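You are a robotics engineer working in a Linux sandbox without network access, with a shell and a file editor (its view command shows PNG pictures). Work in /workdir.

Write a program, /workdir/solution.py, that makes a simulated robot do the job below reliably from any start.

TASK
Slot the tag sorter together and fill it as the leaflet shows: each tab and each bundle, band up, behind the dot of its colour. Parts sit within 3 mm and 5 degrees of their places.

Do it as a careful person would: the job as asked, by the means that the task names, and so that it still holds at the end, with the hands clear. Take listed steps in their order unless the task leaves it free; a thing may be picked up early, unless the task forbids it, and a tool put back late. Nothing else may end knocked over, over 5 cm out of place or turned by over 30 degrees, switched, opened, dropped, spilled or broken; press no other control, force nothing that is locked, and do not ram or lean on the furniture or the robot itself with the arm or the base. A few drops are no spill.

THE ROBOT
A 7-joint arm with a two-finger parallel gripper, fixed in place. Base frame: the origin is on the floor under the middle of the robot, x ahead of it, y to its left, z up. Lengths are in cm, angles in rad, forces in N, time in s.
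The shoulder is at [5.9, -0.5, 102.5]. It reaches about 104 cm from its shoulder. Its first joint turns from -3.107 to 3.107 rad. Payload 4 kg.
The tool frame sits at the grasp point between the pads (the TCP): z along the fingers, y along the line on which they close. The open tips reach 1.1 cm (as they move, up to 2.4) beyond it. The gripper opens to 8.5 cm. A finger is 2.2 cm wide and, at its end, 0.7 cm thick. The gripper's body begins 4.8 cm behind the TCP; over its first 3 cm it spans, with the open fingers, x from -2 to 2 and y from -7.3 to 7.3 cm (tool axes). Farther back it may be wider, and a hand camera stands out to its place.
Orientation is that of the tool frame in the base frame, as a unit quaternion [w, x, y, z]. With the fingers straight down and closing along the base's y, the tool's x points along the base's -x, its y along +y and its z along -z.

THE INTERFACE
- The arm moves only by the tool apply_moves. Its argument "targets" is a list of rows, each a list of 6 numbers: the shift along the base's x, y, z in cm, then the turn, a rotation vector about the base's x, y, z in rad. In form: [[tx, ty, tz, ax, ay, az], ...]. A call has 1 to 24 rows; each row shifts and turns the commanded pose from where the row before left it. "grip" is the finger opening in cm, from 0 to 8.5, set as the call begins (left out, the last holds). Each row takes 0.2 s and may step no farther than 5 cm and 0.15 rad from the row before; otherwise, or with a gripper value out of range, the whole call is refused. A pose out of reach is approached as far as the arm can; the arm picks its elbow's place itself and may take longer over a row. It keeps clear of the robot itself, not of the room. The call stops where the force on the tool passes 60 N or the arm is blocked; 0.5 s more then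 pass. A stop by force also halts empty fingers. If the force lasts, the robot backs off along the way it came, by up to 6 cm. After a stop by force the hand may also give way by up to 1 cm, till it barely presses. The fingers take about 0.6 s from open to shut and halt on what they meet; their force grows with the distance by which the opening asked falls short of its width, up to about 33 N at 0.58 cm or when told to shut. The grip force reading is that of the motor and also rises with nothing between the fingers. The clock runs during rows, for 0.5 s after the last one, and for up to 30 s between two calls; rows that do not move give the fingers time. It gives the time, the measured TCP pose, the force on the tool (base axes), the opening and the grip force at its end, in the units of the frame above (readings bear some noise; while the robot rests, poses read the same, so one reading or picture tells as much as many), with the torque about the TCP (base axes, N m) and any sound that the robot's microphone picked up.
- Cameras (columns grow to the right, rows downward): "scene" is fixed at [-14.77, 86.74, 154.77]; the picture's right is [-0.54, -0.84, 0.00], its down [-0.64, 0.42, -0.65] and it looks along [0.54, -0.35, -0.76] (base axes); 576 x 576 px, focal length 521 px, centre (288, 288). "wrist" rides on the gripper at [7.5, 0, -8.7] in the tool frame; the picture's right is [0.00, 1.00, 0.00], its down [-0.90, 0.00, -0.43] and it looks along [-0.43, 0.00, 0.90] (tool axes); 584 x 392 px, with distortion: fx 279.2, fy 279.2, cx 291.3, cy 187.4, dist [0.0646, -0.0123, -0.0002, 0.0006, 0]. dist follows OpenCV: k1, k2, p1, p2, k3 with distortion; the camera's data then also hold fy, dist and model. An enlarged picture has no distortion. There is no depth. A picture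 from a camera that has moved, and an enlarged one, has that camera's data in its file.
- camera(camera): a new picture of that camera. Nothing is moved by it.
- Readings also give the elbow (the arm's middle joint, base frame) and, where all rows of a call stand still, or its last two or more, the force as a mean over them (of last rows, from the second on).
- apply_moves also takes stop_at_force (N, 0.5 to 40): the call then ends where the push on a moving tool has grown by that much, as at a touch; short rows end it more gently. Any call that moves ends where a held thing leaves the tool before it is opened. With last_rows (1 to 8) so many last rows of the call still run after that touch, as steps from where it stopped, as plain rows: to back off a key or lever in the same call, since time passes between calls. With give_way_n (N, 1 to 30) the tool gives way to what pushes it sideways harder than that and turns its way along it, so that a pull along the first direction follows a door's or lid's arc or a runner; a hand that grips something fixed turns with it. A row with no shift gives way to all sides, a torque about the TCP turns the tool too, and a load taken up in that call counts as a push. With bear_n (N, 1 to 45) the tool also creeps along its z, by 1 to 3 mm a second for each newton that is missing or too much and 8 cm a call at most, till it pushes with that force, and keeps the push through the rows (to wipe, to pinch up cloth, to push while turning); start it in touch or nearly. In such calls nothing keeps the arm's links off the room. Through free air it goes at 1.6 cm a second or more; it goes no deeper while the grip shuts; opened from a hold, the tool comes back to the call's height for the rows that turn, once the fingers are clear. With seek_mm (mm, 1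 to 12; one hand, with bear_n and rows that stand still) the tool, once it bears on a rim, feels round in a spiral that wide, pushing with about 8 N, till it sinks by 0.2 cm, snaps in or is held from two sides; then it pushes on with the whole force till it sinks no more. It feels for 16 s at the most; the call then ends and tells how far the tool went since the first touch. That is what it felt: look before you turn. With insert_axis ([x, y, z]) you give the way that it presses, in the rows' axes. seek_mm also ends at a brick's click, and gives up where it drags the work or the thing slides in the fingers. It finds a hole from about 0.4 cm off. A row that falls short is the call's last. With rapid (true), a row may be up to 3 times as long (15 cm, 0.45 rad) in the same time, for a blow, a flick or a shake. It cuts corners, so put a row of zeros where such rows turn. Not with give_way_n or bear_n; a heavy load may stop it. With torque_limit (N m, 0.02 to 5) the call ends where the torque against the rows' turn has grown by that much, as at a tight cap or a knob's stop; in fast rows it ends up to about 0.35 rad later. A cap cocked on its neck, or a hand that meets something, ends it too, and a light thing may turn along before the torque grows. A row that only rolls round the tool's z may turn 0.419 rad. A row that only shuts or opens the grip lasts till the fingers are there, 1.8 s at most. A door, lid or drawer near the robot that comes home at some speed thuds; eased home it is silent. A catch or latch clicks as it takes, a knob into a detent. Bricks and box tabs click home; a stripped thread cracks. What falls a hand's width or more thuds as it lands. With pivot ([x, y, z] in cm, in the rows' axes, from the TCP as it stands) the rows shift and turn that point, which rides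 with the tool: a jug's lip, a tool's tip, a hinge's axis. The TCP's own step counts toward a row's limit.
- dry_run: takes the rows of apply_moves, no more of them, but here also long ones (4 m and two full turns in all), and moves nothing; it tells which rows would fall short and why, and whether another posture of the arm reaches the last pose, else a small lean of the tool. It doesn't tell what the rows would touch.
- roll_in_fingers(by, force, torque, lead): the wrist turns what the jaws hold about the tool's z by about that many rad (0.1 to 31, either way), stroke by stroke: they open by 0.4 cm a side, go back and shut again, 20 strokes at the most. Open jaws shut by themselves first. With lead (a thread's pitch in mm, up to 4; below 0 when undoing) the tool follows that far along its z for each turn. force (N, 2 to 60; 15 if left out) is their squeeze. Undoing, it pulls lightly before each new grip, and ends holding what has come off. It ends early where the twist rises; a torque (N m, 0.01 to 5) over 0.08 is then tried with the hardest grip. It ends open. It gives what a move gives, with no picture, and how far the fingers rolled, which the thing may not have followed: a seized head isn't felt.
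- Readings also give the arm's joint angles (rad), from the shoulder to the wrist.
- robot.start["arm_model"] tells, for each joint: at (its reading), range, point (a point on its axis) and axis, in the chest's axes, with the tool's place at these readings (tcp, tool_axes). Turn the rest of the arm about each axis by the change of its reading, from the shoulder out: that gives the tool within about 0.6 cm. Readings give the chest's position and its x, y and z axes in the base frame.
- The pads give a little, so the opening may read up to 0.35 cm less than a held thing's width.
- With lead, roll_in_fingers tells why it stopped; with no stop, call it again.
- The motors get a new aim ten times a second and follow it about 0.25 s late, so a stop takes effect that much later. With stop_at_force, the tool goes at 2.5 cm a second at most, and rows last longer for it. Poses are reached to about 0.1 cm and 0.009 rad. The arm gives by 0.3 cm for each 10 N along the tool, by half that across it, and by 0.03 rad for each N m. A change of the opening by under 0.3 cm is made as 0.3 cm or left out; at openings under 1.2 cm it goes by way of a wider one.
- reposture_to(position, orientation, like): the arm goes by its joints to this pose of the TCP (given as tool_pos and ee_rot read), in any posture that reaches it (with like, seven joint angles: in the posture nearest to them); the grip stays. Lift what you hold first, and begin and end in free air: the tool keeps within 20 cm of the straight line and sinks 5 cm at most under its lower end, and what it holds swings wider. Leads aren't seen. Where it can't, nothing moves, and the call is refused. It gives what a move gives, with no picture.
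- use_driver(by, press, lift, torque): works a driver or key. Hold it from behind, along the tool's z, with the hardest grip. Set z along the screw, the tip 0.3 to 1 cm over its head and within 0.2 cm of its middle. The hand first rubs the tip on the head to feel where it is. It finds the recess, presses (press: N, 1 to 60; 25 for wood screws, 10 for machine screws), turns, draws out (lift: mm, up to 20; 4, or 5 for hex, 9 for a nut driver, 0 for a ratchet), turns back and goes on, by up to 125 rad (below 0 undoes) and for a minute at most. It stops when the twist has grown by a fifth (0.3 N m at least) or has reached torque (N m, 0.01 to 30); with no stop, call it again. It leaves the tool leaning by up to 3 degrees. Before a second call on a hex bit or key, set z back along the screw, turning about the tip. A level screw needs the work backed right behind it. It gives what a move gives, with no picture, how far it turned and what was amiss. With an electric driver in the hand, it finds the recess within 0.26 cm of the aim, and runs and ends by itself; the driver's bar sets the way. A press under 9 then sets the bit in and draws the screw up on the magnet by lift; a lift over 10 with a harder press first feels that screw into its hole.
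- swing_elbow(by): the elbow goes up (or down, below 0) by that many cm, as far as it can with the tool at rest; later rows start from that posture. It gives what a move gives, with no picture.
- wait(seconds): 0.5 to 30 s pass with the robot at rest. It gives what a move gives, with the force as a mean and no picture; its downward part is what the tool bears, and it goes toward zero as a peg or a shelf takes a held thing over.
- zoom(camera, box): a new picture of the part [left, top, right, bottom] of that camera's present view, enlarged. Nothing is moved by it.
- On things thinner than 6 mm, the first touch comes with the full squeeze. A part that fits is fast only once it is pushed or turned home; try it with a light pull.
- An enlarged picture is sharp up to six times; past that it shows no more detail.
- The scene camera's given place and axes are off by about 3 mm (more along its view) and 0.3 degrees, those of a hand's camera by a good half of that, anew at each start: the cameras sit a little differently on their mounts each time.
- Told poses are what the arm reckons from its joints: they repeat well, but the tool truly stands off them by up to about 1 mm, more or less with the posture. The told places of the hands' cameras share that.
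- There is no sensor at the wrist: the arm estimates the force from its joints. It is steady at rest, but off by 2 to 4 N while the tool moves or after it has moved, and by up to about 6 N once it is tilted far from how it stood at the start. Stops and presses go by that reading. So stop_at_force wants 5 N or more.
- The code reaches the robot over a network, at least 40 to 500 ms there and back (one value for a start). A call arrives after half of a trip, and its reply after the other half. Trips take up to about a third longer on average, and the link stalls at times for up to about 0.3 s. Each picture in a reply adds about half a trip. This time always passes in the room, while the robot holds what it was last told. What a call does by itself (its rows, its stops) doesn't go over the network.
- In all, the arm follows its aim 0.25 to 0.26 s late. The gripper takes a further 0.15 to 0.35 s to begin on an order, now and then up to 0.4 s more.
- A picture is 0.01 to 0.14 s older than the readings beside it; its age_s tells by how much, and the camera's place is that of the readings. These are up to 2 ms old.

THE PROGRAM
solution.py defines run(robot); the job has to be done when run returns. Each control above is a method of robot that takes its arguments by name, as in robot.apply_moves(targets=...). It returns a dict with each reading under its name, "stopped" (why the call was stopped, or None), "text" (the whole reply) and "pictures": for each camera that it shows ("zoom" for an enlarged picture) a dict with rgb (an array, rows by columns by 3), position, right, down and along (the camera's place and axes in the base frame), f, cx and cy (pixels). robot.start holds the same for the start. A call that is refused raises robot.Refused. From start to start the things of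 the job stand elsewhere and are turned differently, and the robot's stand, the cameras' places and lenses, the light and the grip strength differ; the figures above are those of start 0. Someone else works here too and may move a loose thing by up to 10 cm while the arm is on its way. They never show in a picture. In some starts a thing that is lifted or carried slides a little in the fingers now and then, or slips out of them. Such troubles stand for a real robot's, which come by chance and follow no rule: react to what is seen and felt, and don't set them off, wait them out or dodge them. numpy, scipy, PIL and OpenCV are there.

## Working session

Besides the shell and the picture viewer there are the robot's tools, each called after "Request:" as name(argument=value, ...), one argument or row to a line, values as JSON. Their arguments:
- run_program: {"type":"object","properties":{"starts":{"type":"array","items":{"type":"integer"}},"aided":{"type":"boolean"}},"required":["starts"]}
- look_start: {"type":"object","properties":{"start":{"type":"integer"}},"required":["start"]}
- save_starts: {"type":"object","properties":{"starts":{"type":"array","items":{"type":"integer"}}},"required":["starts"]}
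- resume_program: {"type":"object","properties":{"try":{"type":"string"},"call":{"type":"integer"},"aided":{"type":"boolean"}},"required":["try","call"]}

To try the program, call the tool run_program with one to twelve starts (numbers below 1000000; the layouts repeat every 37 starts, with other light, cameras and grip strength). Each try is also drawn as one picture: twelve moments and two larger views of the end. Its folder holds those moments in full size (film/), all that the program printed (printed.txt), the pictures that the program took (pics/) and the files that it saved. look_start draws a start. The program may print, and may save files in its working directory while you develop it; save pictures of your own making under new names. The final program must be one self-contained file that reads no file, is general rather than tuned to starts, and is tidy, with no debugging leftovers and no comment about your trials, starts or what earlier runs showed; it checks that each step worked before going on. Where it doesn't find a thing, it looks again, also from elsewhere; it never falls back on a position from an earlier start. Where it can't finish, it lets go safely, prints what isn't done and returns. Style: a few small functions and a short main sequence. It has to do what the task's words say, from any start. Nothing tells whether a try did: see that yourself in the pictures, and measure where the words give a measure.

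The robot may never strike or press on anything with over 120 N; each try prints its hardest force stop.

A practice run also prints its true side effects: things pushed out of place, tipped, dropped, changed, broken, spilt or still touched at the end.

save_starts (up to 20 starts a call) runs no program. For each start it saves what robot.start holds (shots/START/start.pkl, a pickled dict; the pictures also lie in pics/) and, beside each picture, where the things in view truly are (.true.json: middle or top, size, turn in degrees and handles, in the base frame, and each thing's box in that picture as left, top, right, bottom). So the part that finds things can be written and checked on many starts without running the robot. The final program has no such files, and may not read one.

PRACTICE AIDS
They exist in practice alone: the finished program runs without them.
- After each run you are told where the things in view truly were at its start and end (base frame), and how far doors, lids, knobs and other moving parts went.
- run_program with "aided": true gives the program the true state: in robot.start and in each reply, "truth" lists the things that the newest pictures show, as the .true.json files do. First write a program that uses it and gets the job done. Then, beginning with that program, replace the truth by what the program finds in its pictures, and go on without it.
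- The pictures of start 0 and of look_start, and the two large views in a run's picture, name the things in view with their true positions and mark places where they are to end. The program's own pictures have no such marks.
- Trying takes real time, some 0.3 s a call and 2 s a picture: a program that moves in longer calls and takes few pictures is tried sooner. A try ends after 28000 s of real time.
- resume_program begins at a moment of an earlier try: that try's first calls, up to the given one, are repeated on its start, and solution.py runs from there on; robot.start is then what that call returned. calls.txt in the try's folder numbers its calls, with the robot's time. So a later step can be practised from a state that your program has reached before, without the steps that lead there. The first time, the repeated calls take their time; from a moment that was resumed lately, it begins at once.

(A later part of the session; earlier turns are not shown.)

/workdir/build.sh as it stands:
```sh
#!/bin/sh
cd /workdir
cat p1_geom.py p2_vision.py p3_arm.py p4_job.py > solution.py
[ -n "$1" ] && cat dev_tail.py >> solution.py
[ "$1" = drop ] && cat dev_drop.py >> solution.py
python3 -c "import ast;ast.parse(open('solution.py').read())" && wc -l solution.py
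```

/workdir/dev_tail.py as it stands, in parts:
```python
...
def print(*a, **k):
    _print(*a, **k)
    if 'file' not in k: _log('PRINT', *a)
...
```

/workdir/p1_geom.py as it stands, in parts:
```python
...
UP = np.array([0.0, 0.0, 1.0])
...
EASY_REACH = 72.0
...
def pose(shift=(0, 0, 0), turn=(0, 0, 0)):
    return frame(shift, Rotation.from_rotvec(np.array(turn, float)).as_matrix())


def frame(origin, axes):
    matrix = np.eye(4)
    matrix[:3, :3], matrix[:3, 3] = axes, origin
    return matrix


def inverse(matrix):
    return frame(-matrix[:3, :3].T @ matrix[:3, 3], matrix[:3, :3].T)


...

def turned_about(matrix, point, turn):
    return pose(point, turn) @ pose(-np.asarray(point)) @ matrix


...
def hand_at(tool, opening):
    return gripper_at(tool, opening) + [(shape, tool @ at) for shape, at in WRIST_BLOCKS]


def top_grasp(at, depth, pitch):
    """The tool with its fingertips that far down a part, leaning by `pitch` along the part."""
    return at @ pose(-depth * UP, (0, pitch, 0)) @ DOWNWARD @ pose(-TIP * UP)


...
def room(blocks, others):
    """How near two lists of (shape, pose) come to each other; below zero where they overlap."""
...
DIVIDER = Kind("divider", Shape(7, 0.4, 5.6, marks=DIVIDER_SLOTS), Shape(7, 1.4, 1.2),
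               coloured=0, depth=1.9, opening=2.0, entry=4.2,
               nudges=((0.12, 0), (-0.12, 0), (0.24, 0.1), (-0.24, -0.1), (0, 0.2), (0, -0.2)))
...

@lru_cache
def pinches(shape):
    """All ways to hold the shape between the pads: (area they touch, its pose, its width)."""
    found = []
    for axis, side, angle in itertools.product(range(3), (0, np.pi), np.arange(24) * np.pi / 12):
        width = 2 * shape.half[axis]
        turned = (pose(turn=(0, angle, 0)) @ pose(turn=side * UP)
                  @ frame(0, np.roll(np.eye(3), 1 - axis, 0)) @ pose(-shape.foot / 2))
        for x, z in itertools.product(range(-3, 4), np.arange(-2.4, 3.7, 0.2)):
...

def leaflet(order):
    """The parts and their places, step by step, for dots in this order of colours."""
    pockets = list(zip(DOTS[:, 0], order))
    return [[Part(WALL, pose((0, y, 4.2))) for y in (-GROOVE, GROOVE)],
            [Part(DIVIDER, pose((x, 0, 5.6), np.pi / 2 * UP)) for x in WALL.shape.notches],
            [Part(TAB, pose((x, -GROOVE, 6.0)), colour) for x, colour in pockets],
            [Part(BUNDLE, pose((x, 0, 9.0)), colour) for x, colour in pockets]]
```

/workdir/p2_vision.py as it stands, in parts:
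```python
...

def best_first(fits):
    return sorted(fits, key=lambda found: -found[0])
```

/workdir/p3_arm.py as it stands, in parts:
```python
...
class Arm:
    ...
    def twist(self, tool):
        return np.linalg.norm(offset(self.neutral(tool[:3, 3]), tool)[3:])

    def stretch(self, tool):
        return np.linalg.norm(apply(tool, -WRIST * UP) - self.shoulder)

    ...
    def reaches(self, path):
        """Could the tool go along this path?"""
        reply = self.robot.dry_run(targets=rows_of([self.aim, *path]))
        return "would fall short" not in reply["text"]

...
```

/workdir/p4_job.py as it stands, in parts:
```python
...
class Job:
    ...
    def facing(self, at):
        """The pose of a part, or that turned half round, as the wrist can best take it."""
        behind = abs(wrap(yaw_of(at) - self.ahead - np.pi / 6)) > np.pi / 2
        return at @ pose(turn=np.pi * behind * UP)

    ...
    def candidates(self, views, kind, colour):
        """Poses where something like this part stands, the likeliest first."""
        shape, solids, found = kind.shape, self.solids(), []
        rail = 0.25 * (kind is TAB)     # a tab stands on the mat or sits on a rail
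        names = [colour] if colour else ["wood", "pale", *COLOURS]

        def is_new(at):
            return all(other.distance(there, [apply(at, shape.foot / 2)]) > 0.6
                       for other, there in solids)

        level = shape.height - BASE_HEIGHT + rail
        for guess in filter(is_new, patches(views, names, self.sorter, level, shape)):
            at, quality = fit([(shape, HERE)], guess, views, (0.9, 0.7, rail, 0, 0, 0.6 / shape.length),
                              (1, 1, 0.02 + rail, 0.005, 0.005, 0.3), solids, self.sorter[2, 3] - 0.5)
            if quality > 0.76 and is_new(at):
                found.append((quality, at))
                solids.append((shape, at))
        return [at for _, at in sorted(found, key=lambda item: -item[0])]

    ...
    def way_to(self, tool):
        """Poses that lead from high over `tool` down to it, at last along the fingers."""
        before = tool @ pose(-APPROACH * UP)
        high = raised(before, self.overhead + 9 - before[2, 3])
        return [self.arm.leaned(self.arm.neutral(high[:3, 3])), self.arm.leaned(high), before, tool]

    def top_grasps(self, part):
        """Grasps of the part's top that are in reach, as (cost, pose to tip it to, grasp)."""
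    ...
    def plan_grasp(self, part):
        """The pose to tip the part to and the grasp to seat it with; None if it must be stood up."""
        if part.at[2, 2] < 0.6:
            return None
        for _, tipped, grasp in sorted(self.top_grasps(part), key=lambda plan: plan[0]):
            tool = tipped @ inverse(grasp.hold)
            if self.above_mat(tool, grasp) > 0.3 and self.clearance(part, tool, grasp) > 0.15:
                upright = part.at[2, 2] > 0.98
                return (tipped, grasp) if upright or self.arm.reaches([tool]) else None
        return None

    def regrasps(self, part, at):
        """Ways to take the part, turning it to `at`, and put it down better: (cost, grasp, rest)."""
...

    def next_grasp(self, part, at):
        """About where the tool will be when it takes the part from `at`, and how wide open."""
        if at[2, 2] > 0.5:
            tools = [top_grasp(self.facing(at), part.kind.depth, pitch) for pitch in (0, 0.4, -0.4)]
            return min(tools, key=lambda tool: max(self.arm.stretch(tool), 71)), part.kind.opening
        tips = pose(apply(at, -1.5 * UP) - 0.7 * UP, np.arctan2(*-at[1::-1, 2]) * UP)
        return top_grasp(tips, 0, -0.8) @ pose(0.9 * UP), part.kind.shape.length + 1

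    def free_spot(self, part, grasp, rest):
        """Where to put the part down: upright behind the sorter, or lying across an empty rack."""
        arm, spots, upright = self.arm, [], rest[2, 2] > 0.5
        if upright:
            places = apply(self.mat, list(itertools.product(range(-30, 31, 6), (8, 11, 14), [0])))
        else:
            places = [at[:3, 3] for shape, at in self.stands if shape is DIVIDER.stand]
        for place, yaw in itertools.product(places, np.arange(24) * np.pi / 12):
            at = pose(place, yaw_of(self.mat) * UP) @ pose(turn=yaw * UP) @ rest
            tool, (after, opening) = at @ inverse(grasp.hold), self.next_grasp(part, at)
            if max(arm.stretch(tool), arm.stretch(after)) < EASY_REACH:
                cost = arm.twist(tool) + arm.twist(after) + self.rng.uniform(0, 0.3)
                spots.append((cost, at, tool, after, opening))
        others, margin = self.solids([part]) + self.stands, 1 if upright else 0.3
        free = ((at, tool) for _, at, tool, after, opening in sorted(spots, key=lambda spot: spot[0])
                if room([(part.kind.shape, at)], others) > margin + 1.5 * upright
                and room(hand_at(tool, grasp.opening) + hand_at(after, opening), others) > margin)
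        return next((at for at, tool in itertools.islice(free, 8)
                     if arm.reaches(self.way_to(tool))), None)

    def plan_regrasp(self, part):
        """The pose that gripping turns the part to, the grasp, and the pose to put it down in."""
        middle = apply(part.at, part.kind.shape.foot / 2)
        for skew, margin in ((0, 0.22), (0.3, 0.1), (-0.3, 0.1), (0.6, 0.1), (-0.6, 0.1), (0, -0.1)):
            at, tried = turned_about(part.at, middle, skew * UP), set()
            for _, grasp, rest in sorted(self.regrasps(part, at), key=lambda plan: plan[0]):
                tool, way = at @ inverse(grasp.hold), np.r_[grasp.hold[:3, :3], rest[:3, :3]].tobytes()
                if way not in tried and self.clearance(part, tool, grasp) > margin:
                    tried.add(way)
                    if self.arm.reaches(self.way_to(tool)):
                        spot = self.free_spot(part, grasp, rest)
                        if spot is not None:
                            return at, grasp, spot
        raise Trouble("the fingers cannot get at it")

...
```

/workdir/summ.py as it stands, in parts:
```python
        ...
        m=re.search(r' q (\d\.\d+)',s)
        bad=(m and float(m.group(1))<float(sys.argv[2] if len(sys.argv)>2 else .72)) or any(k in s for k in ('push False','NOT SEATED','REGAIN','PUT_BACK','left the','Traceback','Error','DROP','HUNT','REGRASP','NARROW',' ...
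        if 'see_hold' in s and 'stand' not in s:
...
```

```bash
cd /workdir && python3 - <<'E'
s=open('p4_job.py').read()
a=s.index('    def next_grasp('); b=s.index('    def plan_regrasp(')
s=s[:a]+'''    def next_grasp(self, part, at):
        """About where the hand will be when it takes the part from `at`, as (tool, opening)."""
        if at[2, 2] < 0.5:
            tips = pose(at[:3, 3] - at[:3, 2], np.arctan2(*-at[1::-1, 2]) * UP)
            return top_grasp(tips, 0, -0.8), part.kind.shape.length + 1
        tools = [top_grasp(self.facing(at), part.kind.depth, pitch) for pitch in (0, 0.4, -0.4)]
        return min(tools, key=lambda tool: max(self.arm.stretch(tool), 71)), part.kind.opening

    def spots(self, rest):
        """Where to put a part down, upright behind the sorter or lying across a rack: (pose, margin)."""
        if rest[2, 2] < 0.5:
            return [(frame(at[:3, 3], self.mat[:3, :3]) @ rest, 0.3)
                    for shape, at in self.stands if shape is DIVIDER.stand]
        return [(self.mat @ pose((x, y, 0), k * np.pi / 12 * UP) @ rest, 1.5)
                for x, y, k in itertools.product(range(-30, 31, 6), (8, 11, 14), range(24))]

    def free_spot(self, part, grasp, rest):
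        """The handiest spot where there is room to put the part down and to take it again."""
        arm, solids, found = self.arm, self.solids([part]), []
        for at, margin in self.spots(rest):
            tool, (after, opening) = at @ inverse(grasp.hold), self.next_grasp(part, at)
            if max(arm.stretch(tool), arm.stretch(after)) < EASY_REACH:
                cost = arm.twist(tool) + arm.twist(after) + self.rng.uniform(0, 0.3)
                found.append((cost, at, margin, tool, after, opening))
        free = ((at, tool) for _, at, margin, tool, after, opening in cheapest_first(found)
                if room([(part.kind.shape, at), *hand_at(tool, grasp.opening)], solids + self.stands) > margin
                and room(hand_at(after, opening), solids) > 1)
        return next((at for at, tool in itertools.islice(free, 8)
                     if arm.reaches(self.way_to(tool))), None)

'''+s[b:]
s=s.replace("sorted(self.regrasps(part, at), key=lambda plan: plan[0])","cheapest_first(self.regrasps(part, at))")
s=s.replace("sorted(self.top_grasps(part), key=lambda plan: plan[0])","cheapest_first(self.top_grasps(part))")
s=s.replace("sorted(found, key=lambda item: -item[0])","best_first(found)")
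open('p4_job.py','w').write(s)
s=open('p1_geom.py').read()
a=s.index('@lru_cache\ndef rests'); b=s.index('def leaflet(')
s=s[:a]+'''@lru_cache
def rests(shape):
    """The shape on a table at the origin: upright, or on either face with its top towards -y."""
    flat = pose(shape.thickness / 2 * UP, (np.pi / 2, 0, 0)) @ pose(-shape.foot / 2)
    return pose(-shape.foot), flat, flat @ pose(turn=np.pi * UP)


'''+s[b:]
s=s.replace('''def turned_about(''','''def cheapest_first(items):
    return sorted(items, key=lambda item: item[0])


def best_first(items):
    return cheapest_first(items)[::-1]


def turned_about(''')
open('p1_geom.py','w').write(s)
s=open('p2_vision.py').read()
s=s[:s.index('\n\ndef best_first')]
open('p2_vision.py','w').write(s)
E
export OMP_NUM_THREADS=1 OPENBLAS_NUM_THREADS=1
(LAST=1 timeout 550 python3 tmp/d11.py 4 -4 7 -7 18 -18 > tmp/o1.txt 2>&1 &  LAST=1 timeout 550 python3 tmp/d11.py 8 -8 16 6 -6 > tmp/o2.txt 2>&1; wait); cat tmp/o1.txt tmp/o2.txt; ./build.sh drop
```

```text
 4 divider       up [-0.01 -1.   -0.01] uv [-22.41  -3.96   1.44] skew 0.0 w 5.6 area 0.76 tilt 29->30 twist 0.6->1.2 room 0.31 LYING [-24.8  -12.29] 0+5s
-4 divider       up [ 0. -1.  0.] uv [-24.8   -9.49   1.4 ] skew 0.0 w 7.0 area 0.79 tilt 45->45 twist 0.9->1.8 room 0.24 upright [-24.  11.] 0+1s
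 7 divider       up [ 0.   -1.    0.02] uv [-28.47  -1.57   1.42] skew 0.0 w 5.6 area 0.75 tilt 15->15 twist 0.8->0.9 room 0.25 LYING [-24.83 -12.27] 0+1s
-7 divider       up [ 0. -1.  0.] uv [-24.83  -9.47   1.4 ] skew 0.0 w 7.0 area 0.79 tilt 45->45 twist 1.1->1.8 room 0.24 upright [24. 11.] 0+1s
18 divider       up [-0.05  0.99 -0.16] uv [-24.54   2.86   0.88] skew 0.0 w 5.6 area 0.35 tilt 15->15 twist 0.8->2.3 room 0.30 LYING [-24.79 -12.28] 0+1s
-18 divider       up [ 0. -1.  0.] uv [-24.79  -9.48   1.4 ] skew 0.0 w 7.0 area 0.79 tilt 45->45 twist 1.0->1.9 room 0.24 upright [18. 14.] 0+2s
 8 blue tab      up [-0.01  1.   -0.03] uv [ 4.61 -7.04  0.36] skew 0.6 w 3.2 area 1.32 tilt 2->0 twist 0.3->2.3 room 0.50 LYING [-24.83 -11.07] 0+7s
-8 blue tab      up [ 0. -1.  0.] uv [-24.83  -9.47   1.62] skew 0.0 w 3.0 area 0.80 tilt 45->45 twist 1.1->1.9 room 0.31 upright [18. 14.] 0+1s
16 green bundle  up [-0.01 -1.   -0.  ] uv [25.49 -7.95  2.65] skew 0.0 w 5.5 area 3.63 tilt 45->45 twist 1.0->1.7 room 0.29 upright [18. 11.] 0+4s
 6 divider       up [-0.01  0.66 -0.75] uv [-13.37   5.06   2.24] the fingers cannot get at it 9s
Traceback (most recent call last):
  File "/workdir/tmp/d11.py", line 27, in <module>
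    if k<0: p.at=j.plan_regrasp(p)[2]; p.at=j.facing(raised(p.at,1.2+j.mat[2,3]-bottom([(p.kind.shape,p.at)])))
                 ~~~~~~~~~~~~~~^^^
  File "<string>", line 355, in plan_regrasp
Trouble: the fingers cannot get at it
1554 solution.py
```

Request:
run_program(
  starts=[23,24,25,26,27,28],
  aided=true,
)

```text
start 23: the program ran to its end; ended at 2774 s after 1914 calls; force stops 0; side effects: none; picture: runs/020_start23/film.png
truly, at the start (base frame, cm): long wall middle [40.0, 59.0, 77.1], turned -45.0 degrees; long wall middle [42.8, 61.9, 77.1], turned -45.0 degrees; divider middle [10.0, 64.2, 77.4], turned -45.0 degrees; divider middle [3.9, 70.4, 77.4], turned -45.0 degrees; divider middle [13.2, 67.3, 77.4], turned -45.0 degrees; divider middle [7.0, 73.5, 77.4], turned -45.0 degrees; divider middle [16.3, 70.4, 77.4], turned -45.0 degrees; divider middle [10.1, 76.6, 77.4], turned -45.0 degrees; blue size tab middle [32.2, 42.1, 76.6], turned -45.0 degrees; blue tag bundle middle [55.4, 26.7, 79.1], turned -45.0 degrees; yellow size tab middle [18.4, 55.9, 76.6], turned -45.0 degrees; yellow tag bundle middle [59.4, 30.7, 79.1], turned -45.0 degrees; red size tab middle [36.8, 37.5, 76.6], turned -45.0 degrees; red tag bundle middle [51.5, 22.8, 79.1], turned -45.0 degrees; green size tab middle [23.0, 51.3, 76.6], turned -45.0 degrees; green tag bundle middle [49.4, 32.8, 79.1], turned -45.0 degrees
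truly, at the end (base frame, cm): long wall middle [32.9, 52.1, 78.1], turned -45.0 degrees; long wall middle [35.6, 54.8, 78.1], turned -45.0 degrees; divider middle [22.6, 65.1, 79.2], turned -135.0 degrees; divider middle [27.3, 60.4, 79.2], turned -135.0 degrees; divider middle [46.0, 41.8, 79.2], turned -135.0 degrees; divider middle [41.3, 46.4, 79.2], turned -135.0 degrees; divider middle [32.0, 55.8, 79.2], turned -135.0 degrees; divider middle [36.6, 51.1, 79.2], turned -135.0 degrees; blue size tab middle [23.6, 61.4, 80.8], turned 135.0 degrees; blue tag bundle middle [55.4, 26.7, 79.1], turned -45.0 degrees; yellow size tab middle [59.1, 44.2, 76.2], turned -134.0 degrees; yellow tag bundle middle [59.4, 30.7, 79.1], turned -45.0 degrees; red size tab middle [33.0, 52.1, 80.8], turned -45.0 degrees; red tag bundle middle [51.4, 22.7, 79.1], turned -45.0 degrees; green size tab middle [37.6, 47.4, 80.8], turned -45.0 degrees; green tag bundle middle [49.3, 32.8, 79.1], turned -45.0 degrees
red tab: it slipped out of the fingers
blue tab: it slipped out of the fingers
green tab: it slipped out of the fingers
yellow tab: it slipped out of the fingers
purple tab: it slipped out of the fingers
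yellow tab: the fingers cannot get at it
yellow tab: the fingers cannot get at it
yellow tab: the fingers cannot get at it
yellow tab: the fingers cannot get at it
yellow tab: the fingers cannot get at it
yellow tab: the fingers cannot get at it
yellow tab: the fingers cannot get at it
Stopped: gave up on the yellow tab
Not in place: yellow tab, blue bundle, yellow bundle, red bundle, green bundle, purple bundle

start 24: the program ran to its end; ended at 2513 s after 1507 calls; force stops 0; side effects: none; picture: runs/020_start24/film.png
truly, at the start (base frame, cm): long wall middle [54.1, 52.0, 77.1], turned -45.0 degrees; long wall middle [56.9, 54.8, 77.1], turned -45.0 degrees; divider middle [24.2, 57.1, 77.4], turned -45.0 degrees; divider middle [18.0, 63.3, 77.4], turned -45.0 degrees; divider middle [27.3, 60.3, 77.4], turned -45.0 degrees; divider middle [21.1, 66.4, 77.4], turned -45.0 degrees; divider middle [30.4, 63.4, 77.4], turned -45.0 degrees; divider middle [24.2, 69.5, 77.4], turned -45.0 degrees; blue size tab middle [46.3, 35.0, 76.6], turned -45.0 degrees; blue tag bundle middle [69.6, 19.7, 79.1], turned -45.0 degrees; yellow size tab middle [32.5, 48.8, 76.6], turned -45.0 degrees; yellow tag bundle middle [73.5, 23.6, 79.1], turned -45.0 degrees; red size tab middle [50.9, 30.4, 76.6], turned -45.0 degrees; red tag bundle middle [65.6, 15.7, 79.1], turned -45.0 degrees; green size tab middle [37.1, 44.2, 76.6], turned -45.0 degrees; green tag bundle middle [63.5, 25.8, 79.1], turned -45.0 degrees
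truly, at the end (base frame, cm): long wall middle [47.1, 45.1, 78.1], turned -45.0 degrees; long wall middle [49.8, 47.8, 78.1], turned -45.0 degrees; divider middle [36.8, 58.1, 79.2], turned -135.0 degrees; divider middle [46.2, 48.7, 79.2], turned -135.0 degrees; divider middle [41.5, 53.4, 79.2], turned -135.0 degrees; divider middle [55.5, 39.4, 79.2], turned -135.0 degrees; divider middle [50.8, 44.1, 79.2], turned -135.0 degrees; divider middle [60.1, 34.8, 79.2], turned -135.0 degrees; blue size tab middle [37.8, 54.4, 80.8], turned -45.0 degrees; blue tag bundle middle [39.1, 55.8, 80.9], turned 135.0 degrees; yellow size tab middle [42.5, 49.7, 80.8], turned -45.0 degrees; yellow tag bundle middle [43.9, 51.1, 80.9], turned -45.0 degrees; red size tab middle [47.1, 45.1, 80.8], turned -45.0 degrees; red tag bundle middle [48.6, 46.5, 80.9], turned -45.0 degrees; green size tab middle [51.8, 40.4, 80.8], turned -45.0 degrees; green tag bundle middle [53.2, 41.8, 80.9], turned -45.0 degrees
divider: it slipped out of the fingers
blue tab: it slipped out of the fingers
green tab: it slipped out of the fingers
purple bundle: it slipped out of the fingers
blue bundle: it slipped out of the fingers
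yellow bundle: it slipped out of the fingers
The sorter is built and filled.

start 25: the program ran to its end; ended at 1781 s after 1112 calls; force stops 0; side effects: none; picture: runs/020_start25/film.png
truly, at the start (base frame, cm): long wall middle [39.9, 44.9, 77.1], turned -45.0 degrees; long wall middle [42.8, 47.7, 77.1], turned -45.0 degrees; divider middle [10.0, 50.1, 77.4], turned -45.0 degrees; divider middle [3.9, 56.2, 77.4], turned -45.0 degrees; divider middle [13.1, 53.2, 77.4], turned -45.0 degrees; divider middle [7.0, 59.3, 77.4], turned -45.0 degrees; divider middle [16.3, 56.3, 77.4], turned -45.0 degrees; divider middle [10.1, 62.4, 77.4], turned -45.0 degrees; blue size tab middle [32.2, 27.9, 76.6], turned -45.0 degrees; blue tag bundle middle [55.4, 12.6, 79.1], turned -45.0 degrees; yellow size tab middle [19.2, 43.8, 76.2], turned -76.0 degrees; yellow tag bundle middle [59.4, 16.6, 79.1], turned -45.0 degrees; red size tab middle [36.8, 23.3, 76.6], turned -45.0 degrees; red tag bundle middle [51.5, 8.6, 79.1], turned -45.0 degrees; green size tab middle [23.0, 37.1, 76.6], turned -45.0 degrees; green tag bundle middle [49.4, 18.7, 79.1], turned -45.0 degrees
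truly, at the end (base frame, cm): long wall middle [33.0, 38.0, 78.1], turned -45.0 degrees; long wall middle [35.6, 40.7, 78.1], turned -45.0 degrees; divider middle [22.6, 51.0, 79.2], turned -135.0 degrees; divider middle [32.0, 41.7, 79.2], turned -135.0 degrees; divider middle [27.3, 46.4, 79.2], turned -135.0 degrees; divider middle [41.3, 32.4, 79.2], turned -135.0 degrees; divider middle [36.6, 37.0, 79.2], turned -135.0 degrees; divider middle [46.0, 27.7, 79.2], turned -135.0 degrees; blue size tab middle [23.6, 47.3, 80.8], turned -45.0 degrees; blue tag bundle middle [50.0, 9.1, 77.2], turned 17.0 degrees; yellow size tab middle [28.3, 42.7, 80.8], turned -45.0 degrees; yellow tag bundle middle [29.7, 44.0, 80.9], turned -45.0 degrees; red size tab middle [32.9, 38.0, 80.8], turned -45.0 degrees; red tag bundle middle [34.2, 39.4, 80.9], turned -45.0 degrees; green size tab middle [37.6, 33.3, 80.8], turned -45.0 degrees; green tag bundle middle [39.0, 34.7, 80.9], turned -45.0 degrees
green tab: it slipped out of the fingers
solution.py:1500: RuntimeWarning: invalid value encountered in arccos
  _log('REGRASP w %.1f open %.1f skew %.1f tilt %.0f->%.0f twist %.1f->%.1f' % (g.width, g.opening, np.linalg.norm(offset(at, p.at)[3:]), np.degrees(np.arccos(-t[2, 2])), np.degrees(np.arccos(-d[2, 2])), s.arm.twist(t), s.arm.twist(d)), 'area %.2f' % [a for a, h, _ in pinches(p.kind.shape) if h is g.hold][0], 'to', _where(s, p, spot))
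blue bundle: it slipped out of the fingers
yellow bundle: it slipped out of the fingers
Stopped: the blue bundle is not to be found
Not in place: blue bundle

start 26: the program ran to its end; ended at 1531 s after 917 calls; force stops 0; side effects: none; picture: runs/020_start26/film.png
truly, at the start (base frame, cm): long wall middle [47.0, 59.1, 77.1], turned -45.0 degrees; long wall middle [49.8, 61.9, 77.1], turned -45.0 degrees; divider middle [17.1, 64.2, 77.4], turned -45.0 degrees; divider middle [10.9, 70.4, 77.4], turned -45.0 degrees; divider middle [20.2, 67.3, 77.4], turned -45.0 degrees; divider middle [14.1, 73.5, 77.4], turned -45.0 degrees; divider middle [23.3, 70.4, 77.4], turned -45.0 degrees; divider middle [17.2, 76.6, 77.4], turned -45.0 degrees; blue size tab middle [39.2, 42.1, 76.6], turned -45.0 degrees; blue tag bundle middle [62.5, 26.7, 79.1], turned -45.0 degrees; yellow size tab middle [25.4, 55.9, 76.6], turned -45.0 degrees; yellow tag bundle middle [66.5, 30.7, 79.1], turned -45.0 degrees; red size tab middle [43.8, 37.5, 76.6], turned -45.0 degrees; red tag bundle middle [58.5, 22.8, 79.1], turned -45.0 degrees; green size tab middle [30.0, 51.3, 76.6], turned -45.0 degrees; green tag bundle middle [56.4, 32.8, 79.1], turned -45.0 degrees
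truly, at the end (base frame, cm): long wall middle [40.1, 52.1, 78.1], turned -45.0 degrees; long wall middle [42.7, 54.8, 78.1], turned -45.0 degrees; divider middle [29.7, 65.1, 79.2], turned -135.0 degrees; divider middle [39.1, 55.8, 79.2], turned -135.0 degrees; divider middle [34.4, 60.5, 79.2], turned -135.0 degrees; divider middle [48.4, 46.5, 79.2], turned -135.0 degrees; divider middle [25.6, 71.7, 75.6], turned -25.0 degrees; divider middle [53.1, 41.8, 79.2], turned -135.0 degrees; blue size tab middle [39.3, 42.1, 76.6], turned -45.0 degrees; yellow size tab middle [25.5, 55.9, 76.6], turned -45.0 degrees; red size tab middle [43.8, 37.5, 76.6], turned -45.0 degrees; red tag bundle middle [58.6, 22.8, 79.1], turned -45.0 degrees; green size tab middle [30.1, 51.3, 76.6], turned -45.0 degrees; purple size tab middle [34.7, 46.7, 76.6], turned -45.0 degrees; purple tag bundle middle [52.5, 28.9, 79.1], turned -45.0 degrees; label middle [10.0, 90.6, 81.6], turned -45.0 degrees
divider: it slipped out of the fingers
divider: the fingers cannot get at it
divider: the fingers cannot get at it
divider: the fingers cannot get at it
divider: the fingers cannot get at it
divider: the fingers cannot get at it
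divider: the fingers cannot get at it
divider: the fingers cannot get at it
divider: the fingers cannot get at it
Stopped: gave up on the divider
Not in place: divider, blue tab, yellow tab, red tab, green tab, purple tab, blue bundle, yellow bundle, red bundle, green bundle, purple bundle

start 27: the program ran to its end; ended at 1189 s after 817 calls; force stops 0; side effects: none; picture: runs/020_start27/film.png
truly, at the start (base frame, cm): long wall middle [50.5, 48.4, 77.1], turned -45.0 degrees; long wall middle [53.4, 51.3, 77.1], turned -45.0 degrees; divider middle [20.6, 53.6, 77.4], turned -45.0 degrees; divider middle [14.5, 59.8, 77.4], turned -45.0 degrees; divider middle [23.7, 56.7, 77.4], turned -45.0 degrees; divider middle [17.6, 62.9, 77.4], turned -45.0 degrees; divider middle [26.9, 59.8, 77.4], turned -45.0 degrees; divider middle [20.7, 66.0, 77.4], turned -45.0 degrees; blue size tab middle [42.8, 31.5, 76.6], turned -45.0 degrees; blue tag bundle middle [66.0, 16.1, 79.1], turned -45.0 degrees; yellow size tab middle [26.6, 45.0, 76.2], turned 26.0 degrees; yellow tag bundle middle [70.0, 20.1, 79.1], turned -45.0 degrees; red size tab middle [47.4, 26.9, 76.6], turned -45.0 degrees; red tag bundle middle [62.1, 12.2, 79.1], turned -45.0 degrees; green size tab middle [33.6, 40.7, 76.6], turned -45.0 degrees; green tag bundle middle [60.0, 22.2, 79.1], turned -45.0 degrees
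truly, at the end (base frame, cm): long wall middle [43.6, 41.5, 78.1], turned -45.0 degrees; long wall middle [46.2, 44.2, 78.1], turned -45.0 degrees; divider middle [33.2, 54.5, 79.2], turned -135.0 degrees; divider middle [42.6, 45.2, 79.2], turned -135.0 degrees; divider middle [37.9, 49.8, 79.2], turned -135.0 degrees; divider middle [51.9, 35.8, 79.2], turned -135.0 degrees; divider middle [23.8, 56.8, 76.0], turned -45.0 degrees; divider middle [56.6, 31.2, 79.2], turned -135.0 degrees; blue size tab middle [42.8, 31.5, 76.6], turned -45.0 degrees; blue tag bundle middle [66.0, 16.1, 79.1], turned -45.0 degrees; yellow size tab middle [26.6, 45.0, 76.2], turned 26.0 degrees; yellow tag bundle middle [70.0, 20.1, 79.1], turned -45.0 degrees; red size tab middle [47.4, 26.9, 76.6], turned -45.0 degrees; red tag bundle middle [62.1, 12.2, 79.1], turned -45.0 degrees; green size tab middle [33.6, 40.7, 76.6], turned -45.0 degrees; green tag bundle middle [60.0, 22.2, 79.1], turned -45.0 degrees
divider: it slipped out of the fingers
solution.py:1500: RuntimeWarning: invalid value encountered in arccos
  _log('REGRASP w %.1f open %.1f skew %.1f tilt %.0f->%.0f twist %.1f->%.1f' % (g.width, g.opening, np.linalg.norm(offset(at, p.at)[3:]), np.degrees(np.arccos(-t[2, 2])), np.degrees(np.arccos(-d[2, 2])), s.arm.twist(t), s.arm.twist(d)), 'area %.2f' % [a for a, h, _ in pinches(p.kind.shape) if h is g.hold][0], 'to', _where(s, p, spot))
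divider: the fingers did not close on its faces
Stopped: gave up on the divider
Not in place: divider, blue tab, yellow tab, red tab, green tab, purple tab, blue bundle, yellow bundle, red bundle, green bundle, purple bundle

start 28: the program ran to its end; ended at 4492 s after 2942 calls; force stops 0; side effects: none; picture: runs/020_start28/film.png
truly, at the start (base frame, cm): long wall middle [50.6, 41.4, 77.1], turned -45.0 degrees; long wall middle [53.4, 44.2, 77.1], turned -45.0 degrees; divider middle [20.6, 46.5, 77.4], turned -45.0 degrees; divider middle [14.5, 52.7, 77.4], turned -45.0 degrees; divider middle [23.7, 49.6, 77.4], turned -45.0 degrees; divider middle [17.6, 55.8, 77.4], turned -45.0 degrees; divider middle [26.9, 52.8, 77.4], turned -45.0 degrees; divider middle [20.7, 58.9, 77.4], turned -45.0 degrees; blue size tab middle [42.8, 24.4, 76.6], turned -45.0 degrees; blue tag bundle middle [66.0, 9.1, 79.1], turned -45.0 degrees; yellow size tab middle [29.0, 38.2, 76.6], turned -45.0 degrees; yellow tag bundle middle [70.0, 13.0, 79.1], turned -45.0 degrees; red size tab middle [47.4, 19.8, 76.6], turned -45.0 degrees; red tag bundle middle [62.1, 5.1, 79.1], turned -45.0 degrees; green size tab middle [33.6, 33.6, 76.6], turned -45.0 degrees; green tag bundle middle [60.0, 15.1, 79.1], turned -45.0 degrees
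truly, at the end (base frame, cm): long wall middle [43.5, 34.4, 78.1], turned -45.0 degrees; long wall middle [46.2, 37.1, 78.1], turned -45.0 degrees; divider middle [33.2, 47.4, 79.2], turned -135.0 degrees; divider middle [42.6, 38.1, 79.2], turned -135.0 degrees; divider middle [37.9, 42.7, 79.2], turned -135.0 degrees; divider middle [51.9, 28.7, 79.2], turned 45.0 degrees; divider middle [47.2, 33.4, 79.2], turned -135.0 degrees; divider middle [56.6, 24.1, 79.2], turned -135.0 degrees; blue size tab middle [34.2, 43.7, 80.8], turned -45.0 degrees; blue tag bundle middle [66.0, 9.1, 79.1], turned -45.0 degrees; yellow size tab middle [38.9, 39.0, 80.8], turned -45.0 degrees; yellow tag bundle middle [70.0, 13.0, 79.1], turned -45.0 degrees; red size tab middle [43.5, 34.5, 80.8], turned -45.0 degrees; red tag bundle middle [62.1, 5.1, 79.1], turned -45.0 degrees; green size tab middle [42.9, 27.4, 75.0], turned -64.0 degrees; green tag bundle middle [60.0, 15.1, 79.1], turned -45.0 degrees
divider: it slipped out of the fingers
divider: the fingers did not close on its faces
divider: the fingers cannot get at it
divider: the fingers cannot get at it
divider: the fingers cannot get at it
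green tab: it slipped out of the fingers
purple tab: the fingers did not close on its faces
purple tab: the fingers did not close on its faces
purple tab: the fingers did not close on its faces
red tab: it slipped out of the fingers
green tab: the fingers cannot get at it
green tab: the fingers cannot get at it
purple tab: the fingers did not close on its faces
purple tab: the fingers did not close on its faces
purple tab: the fingers did not close on its faces
green tab: the fingers did not close on its faces
green tab: the fingers cannot get at it
green tab: the fingers cannot get at it
purple tab: the fingers did not close on its faces
green tab: the fingers cannot get at it
green tab: the fingers did not close on its faces
green tab: the fingers cannot get at it
purple tab: the fingers cannot get at it
purple tab: the fingers cannot get at it
Stopped: gave up on the green tab
Not in place: green tab, purple tab, blue bundle, yellow bundle, red bundle, green bundle, purple bundle
```

```bash
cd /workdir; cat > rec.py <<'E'
import sys,re
# python3 rec.py RUN_startS [t0 t1]: recovery story, one line per event
L=open(f'/workdir/runs/{sys.argv[1]}/log.txt').read().split('\n'); t0,t1=map(float,sys.argv[2:4] or (0,1e9)); last=''
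for l in L:
    s=re.sub(r'\s+',' ',l.strip()).replace('[ ','[').replace(' ]',']')
    try: t=float(s.split()[0])
    except Exception: t=t0
    if not t0<=t<=t1: continue
    s=s.split(' ',1)[-1]
    if s.startswith('HUNT'): s=re.sub(r' at \[.*?\]| wide.*(?= last)' if 'uvz' in s else r' last.*','',s)
    elif s.startswith('REGRASP'): s=re.sub(r' open \S+| twist \S+| up \[.*','',s)
    elif s.startswith(('DROP','NARROW','NOT SEA','push False','REGAIN','Trace')) or s.startswith('PRINT') and 'slipped' not in s: pass
    elif s.startswith('RELEASE'): s=re.sub(r' F .*','',s)
    elif 'left th' in s: s='LEFT '+s[:30]
    else: continue
    if s[:60]!=last[:60]: print('%4.0f'%t,s[:140])
    last=s
E
for s in 23 25; do echo == $s; python3 rec.py 020_start$s | head -48; done
```

```text
== 23
 362 HUNT divider pic 65 -> uvz [-33.48 -5.02 2.82] up [-0. -0. 1.] last [0.68 0.41]
 500 DROP red tab at [13.15 -10.04 9.27]
 569 HUNT red tab pic 101 -> uvz [13.1 -9.49 2.05] up [0. -0. 1.] last [0.68 0.33 0.32 0.36]
 627 HUNT red tab pic 113 -> uvz [13.12 -9.49 2.05] up [-0. -0. 1.] last [0.69 0.39 0.32 0.32]
 670 DROP blue tab at [-0.47 -6.31 11.06]
 698 HUNT blue tab at [0.1 -7.05] pic 123 -> wide [0.76 0.74 0.67]
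 778 HUNT blue tab pic 137 -> uvz [-0.31 -7.83 1.56] up [0. -0.61 0.79] last [0.71 0.58 0.42 0.5]
 797 DROP green tab at [0.16 -5.19 11.14]
 866 HUNT green tab pic 151 -> uvz [0.74 -5.4 1.63] up [-0. -0.01 1.] last [0.61 0.41 0.34 0.38]
 886 DROP yellow tab at [-6.62 -2.12 10.71]
 950 HUNT yellow tab pic 165 -> uvz [-8.68 -8.08 1.43] up [-0.02 0.77 -0.63] last [0.67 0.61 0.66 0.68]
1011 HUNT blue tab at [-0.31 -7.83] pic 177 -> wide [0.8 0.78 0.76]
1024 REGRASP w 3.0 skew 0.0 tilt 23->15 area 0.62 to uvz [24. 11. 1.6]
1053 RELEASE truth blue size tab [-0.03 0.06 0.12] 1
1078 DROP purple tab at [7.45 -4.96 10.75]
1139 HUNT purple tab pic 194 -> uvz [5.73 -6.87 0.49] up [-0.01 1. 0.01] last [0.71 0.58 0.7 0.66]
1199 HUNT blue tab pic 206 -> uvz [23.91 11. 1.63] up [0.01 0.01 1.] last [0.76 0.39 0.33 0.34]
1280 HUNT purple tab pic 220 -> uvz [5.74 -6.86 0.5] up [-0.01 -1. -0.02] last [0.71 0.68 0.73 0.59]
1285 REGRASP w 3.0 skew 0.3 tilt 1->0 area 0.88 to uvz [-24.81 -9.44 2.02]
1311 RELEASE truth divider [-8.45 -2.67 -9.67] 0
1374 HUNT yellow tab pic 233 -> uvz [-8.67 -8.07 1.41] up [-0.01 0.78 -0.63] last [0.63 0.65 0.65 0.6]
1379 PRINT yellow tab: the fingers cannot get at it
1450 HUNT yellow tab pic 245 -> uvz [-8.66 -8.08 1.42] up [-0.01 -0.77 0.63] last [0.65 0.6 0.64 0.57]
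1513 HUNT yellow tab pic 257 -> uvz [-8.67 -8.1 1.4] up [-0. -0.79 0.61] last [0.65 0.59 0.62 0.69]
1519 REGRASP w 3.0 skew 0.0 tilt 38->15 area 0.74 to uvz [24. 11. 1.6]
1546 RELEASE truth yellow size tab [0.04 -0.23 0.06] 179
1611 HUNT purple tab pic 270 -> uvz [-24.83 -9.77 1.66] up [-0. -1. -0.02] last [0.71 0.59 0.58 0.45]
1617 REGRASP w 3.0 skew 0.0 tilt 61->30 area 0.95 to uvz [30. 14. 1.6]
1654 RELEASE truth yellow size tab [-0.37 -6.59 0.15] 180
1722 HUNT green tab pic 283 -> uvz [0.77 -5.38 1.64] up [-0.01 -0.02 1.] last [0.6 0.44 0.37 0.34]
1742 REGRASP w 3.0 skew 0.0 tilt 1->0 area 1.30 to uvz [18. 14. 1.6]
1767 RELEASE truth green size tab [0.04 -0.06 0.08] 1
1832 HUNT green tab pic 296 -> uvz [17.96 14.04 1.62] up [-0. -0. 1.] last [0.73 0.32 0.33 0.4]
1921 HUNT yellow tab pic 310 -> uvz [23.98 11. 1.69] up [-0.01 0.01 -1.] last [0.72 0.59 0.5 0.66]
1926 PRINT yellow tab: the fingers cannot get at it
1997 HUNT yellow tab pic 322 -> uvz [24.01 10.99 1.63] up [0.01 0.01 -1.] last [0.76 0.59 0.52 0.67]
2058 HUNT purple tab pic 334 -> uvz [29.92 13.86 1.57] up [0. -0.02 1.] last [0.67 0.38 0.35 0.32]
2152 HUNT yellow tab pic 350 -> uvz [24.01 10.99 1.66] up [-0.01 -0. -1.] last [0.75 0.67 0.57 0.64]
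2157 PRINT yellow tab: the fingers cannot get at it
2224 HUNT yellow tab pic 362 -> uvz [24.01 10.99 1.69] up [-0. -0.01 -1.] last [0.73 0.64 0.5 0.61]
2286 HUNT yellow tab pic 374 -> uvz [23.98 10.99 1.72] up [0.01 -0.01 -1.] last [0.74 0.58 0.57 0.65]
2290 PRINT yellow tab: the fingers cannot get at it
2358 HUNT yellow tab pic 386 -> uvz [24.02 11. 1.64] up [-0. 0.01 -1.] last [0.73 0.57 0.58 0.65]
2421 HUNT yellow tab pic 398 -> uvz [23.96 10.98 1.71] up [-0. 0.01 -1.] last [0.73 0.66 0.54 0.56]
2425 PRINT yellow tab: the fingers cannot get at it
2493 HUNT yellow tab pic 410 -> uvz [23.96 10.99 1.7] up [-0. -0. -1.] last [0.74 0.61 0.56 0.68]
2555 HUNT yellow tab pic 422 -> uvz [23.99 11.01 1.75] up [-0. 0. -1.] last [0.77 0.58 0.54 0.67]
2560 PRINT yellow tab: the fingers cannot get at it
== 25
 153 NOT SEATED wall [-0.04 0.01 0.27 -0.93 -0.81 0.02]
 532 DROP green tab at [2.14 -4.04 11.21]
 605 HUNT green tab pic 77 -> uvz [3.29 -6.74 0.41] up [-0. -1. -0.02] last [0.82 0.59 0.71 0.55]
 616 NARROW 1.74
 707 HUNT green tab pic 93 -> uvz [3.31 -6.74 0.38] up [0. -1. -0.04] last [0.78 0.51 0.76 0.64]
 713 REGRASP w 3.0 skew 0.0 tilt 2->nan area 1.76 to uvz [-24.8 -0.7 2.02]
 739 RELEASE truth green size tab [0.01 0.03 -0.] 90
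 802 HUNT green tab pic 106 -> uvz [-24.74 -0.65 1.6] up [-0. -1. -0.02] last [0.68 0.69 0.74 0.54]
 808 REGRASP w 3.0 skew 0.0 tilt 46->45 area 0.71 to uvz [18. 11. 1.6]
 842 RELEASE truth green size tab [0.04 0.01 0.04] 4
 913 HUNT green tab pic 119 -> uvz [17.85 11.03 1.57] up [0.01 0.01 1.] last [0.78 0.44 0.35 0.51]
1082 DROP blue bundle at [26.82 -3.92 19.91]
1153 HUNT blue bundle pic 147 -> uvz [32.42 -10.22 2.6] up [0.01 1. 0.] last [0.42 0.36]
1175 DROP yellow bundle at [28.94 0.84 20.]
1252 HUNT yellow bundle pic 161 -> uvz [28.26 1.51 4.53] up [0. -0. 1.] last [0.65 0.46]
1323 HUNT yellow bundle pic 173 -> uvz [28.27 1.51 4.55] up [0. -0. 1.] last [0.71 0.4]
1376 HUNT blue bundle at [32.42 -10.22] pic 181 -> wide [0.51 0.48 0.45]
1413 HUNT blue bundle at [36.4 -12.32] pic 189 -> wide [0.41 0.28 0.25]
1488 HUNT blue bundle at [36. -7.] pic 211 -> wide [0.26 0.22 0.1]
1519 HUNT blue bundle at [18. -7.] pic 217 -> wide [0.55 0.51 0.43]
1547 HUNT blue bundle at [36. 11.] pic 223 -> wide [0.38 0.34 0.26]
1576 HUNT blue bundle at [18. 11.] pic 229 -> wide [0.65 0.65 -0.35]
1597 HUNT blue bundle at [0. -7.] pic 235 -> wide [0.6 0.6 0.56]
1621 HUNT blue bundle at [0. 11.] pic 241 -> wide [0.64 0.59 0.56]
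1652 HUNT blue bundle at [-18. -7.] pic 247 -> wide [0.52 0.43 0.41]
1689 HUNT blue bundle at [-18. 11.] pic 253 -> wide [0.44 0.42 0.39]
1728 HUNT blue bundle at [-36. -7.] pic 259 -> wide [0.4 0.36 0.34]
1765 HUNT blue bundle at [-36. 11.] pic 265 -> wide [0.39 0.38 0.35]
1765 PRINT Stopped: the blue bundle is not to be found
1781 PRINT Not in place: blue bundle
```

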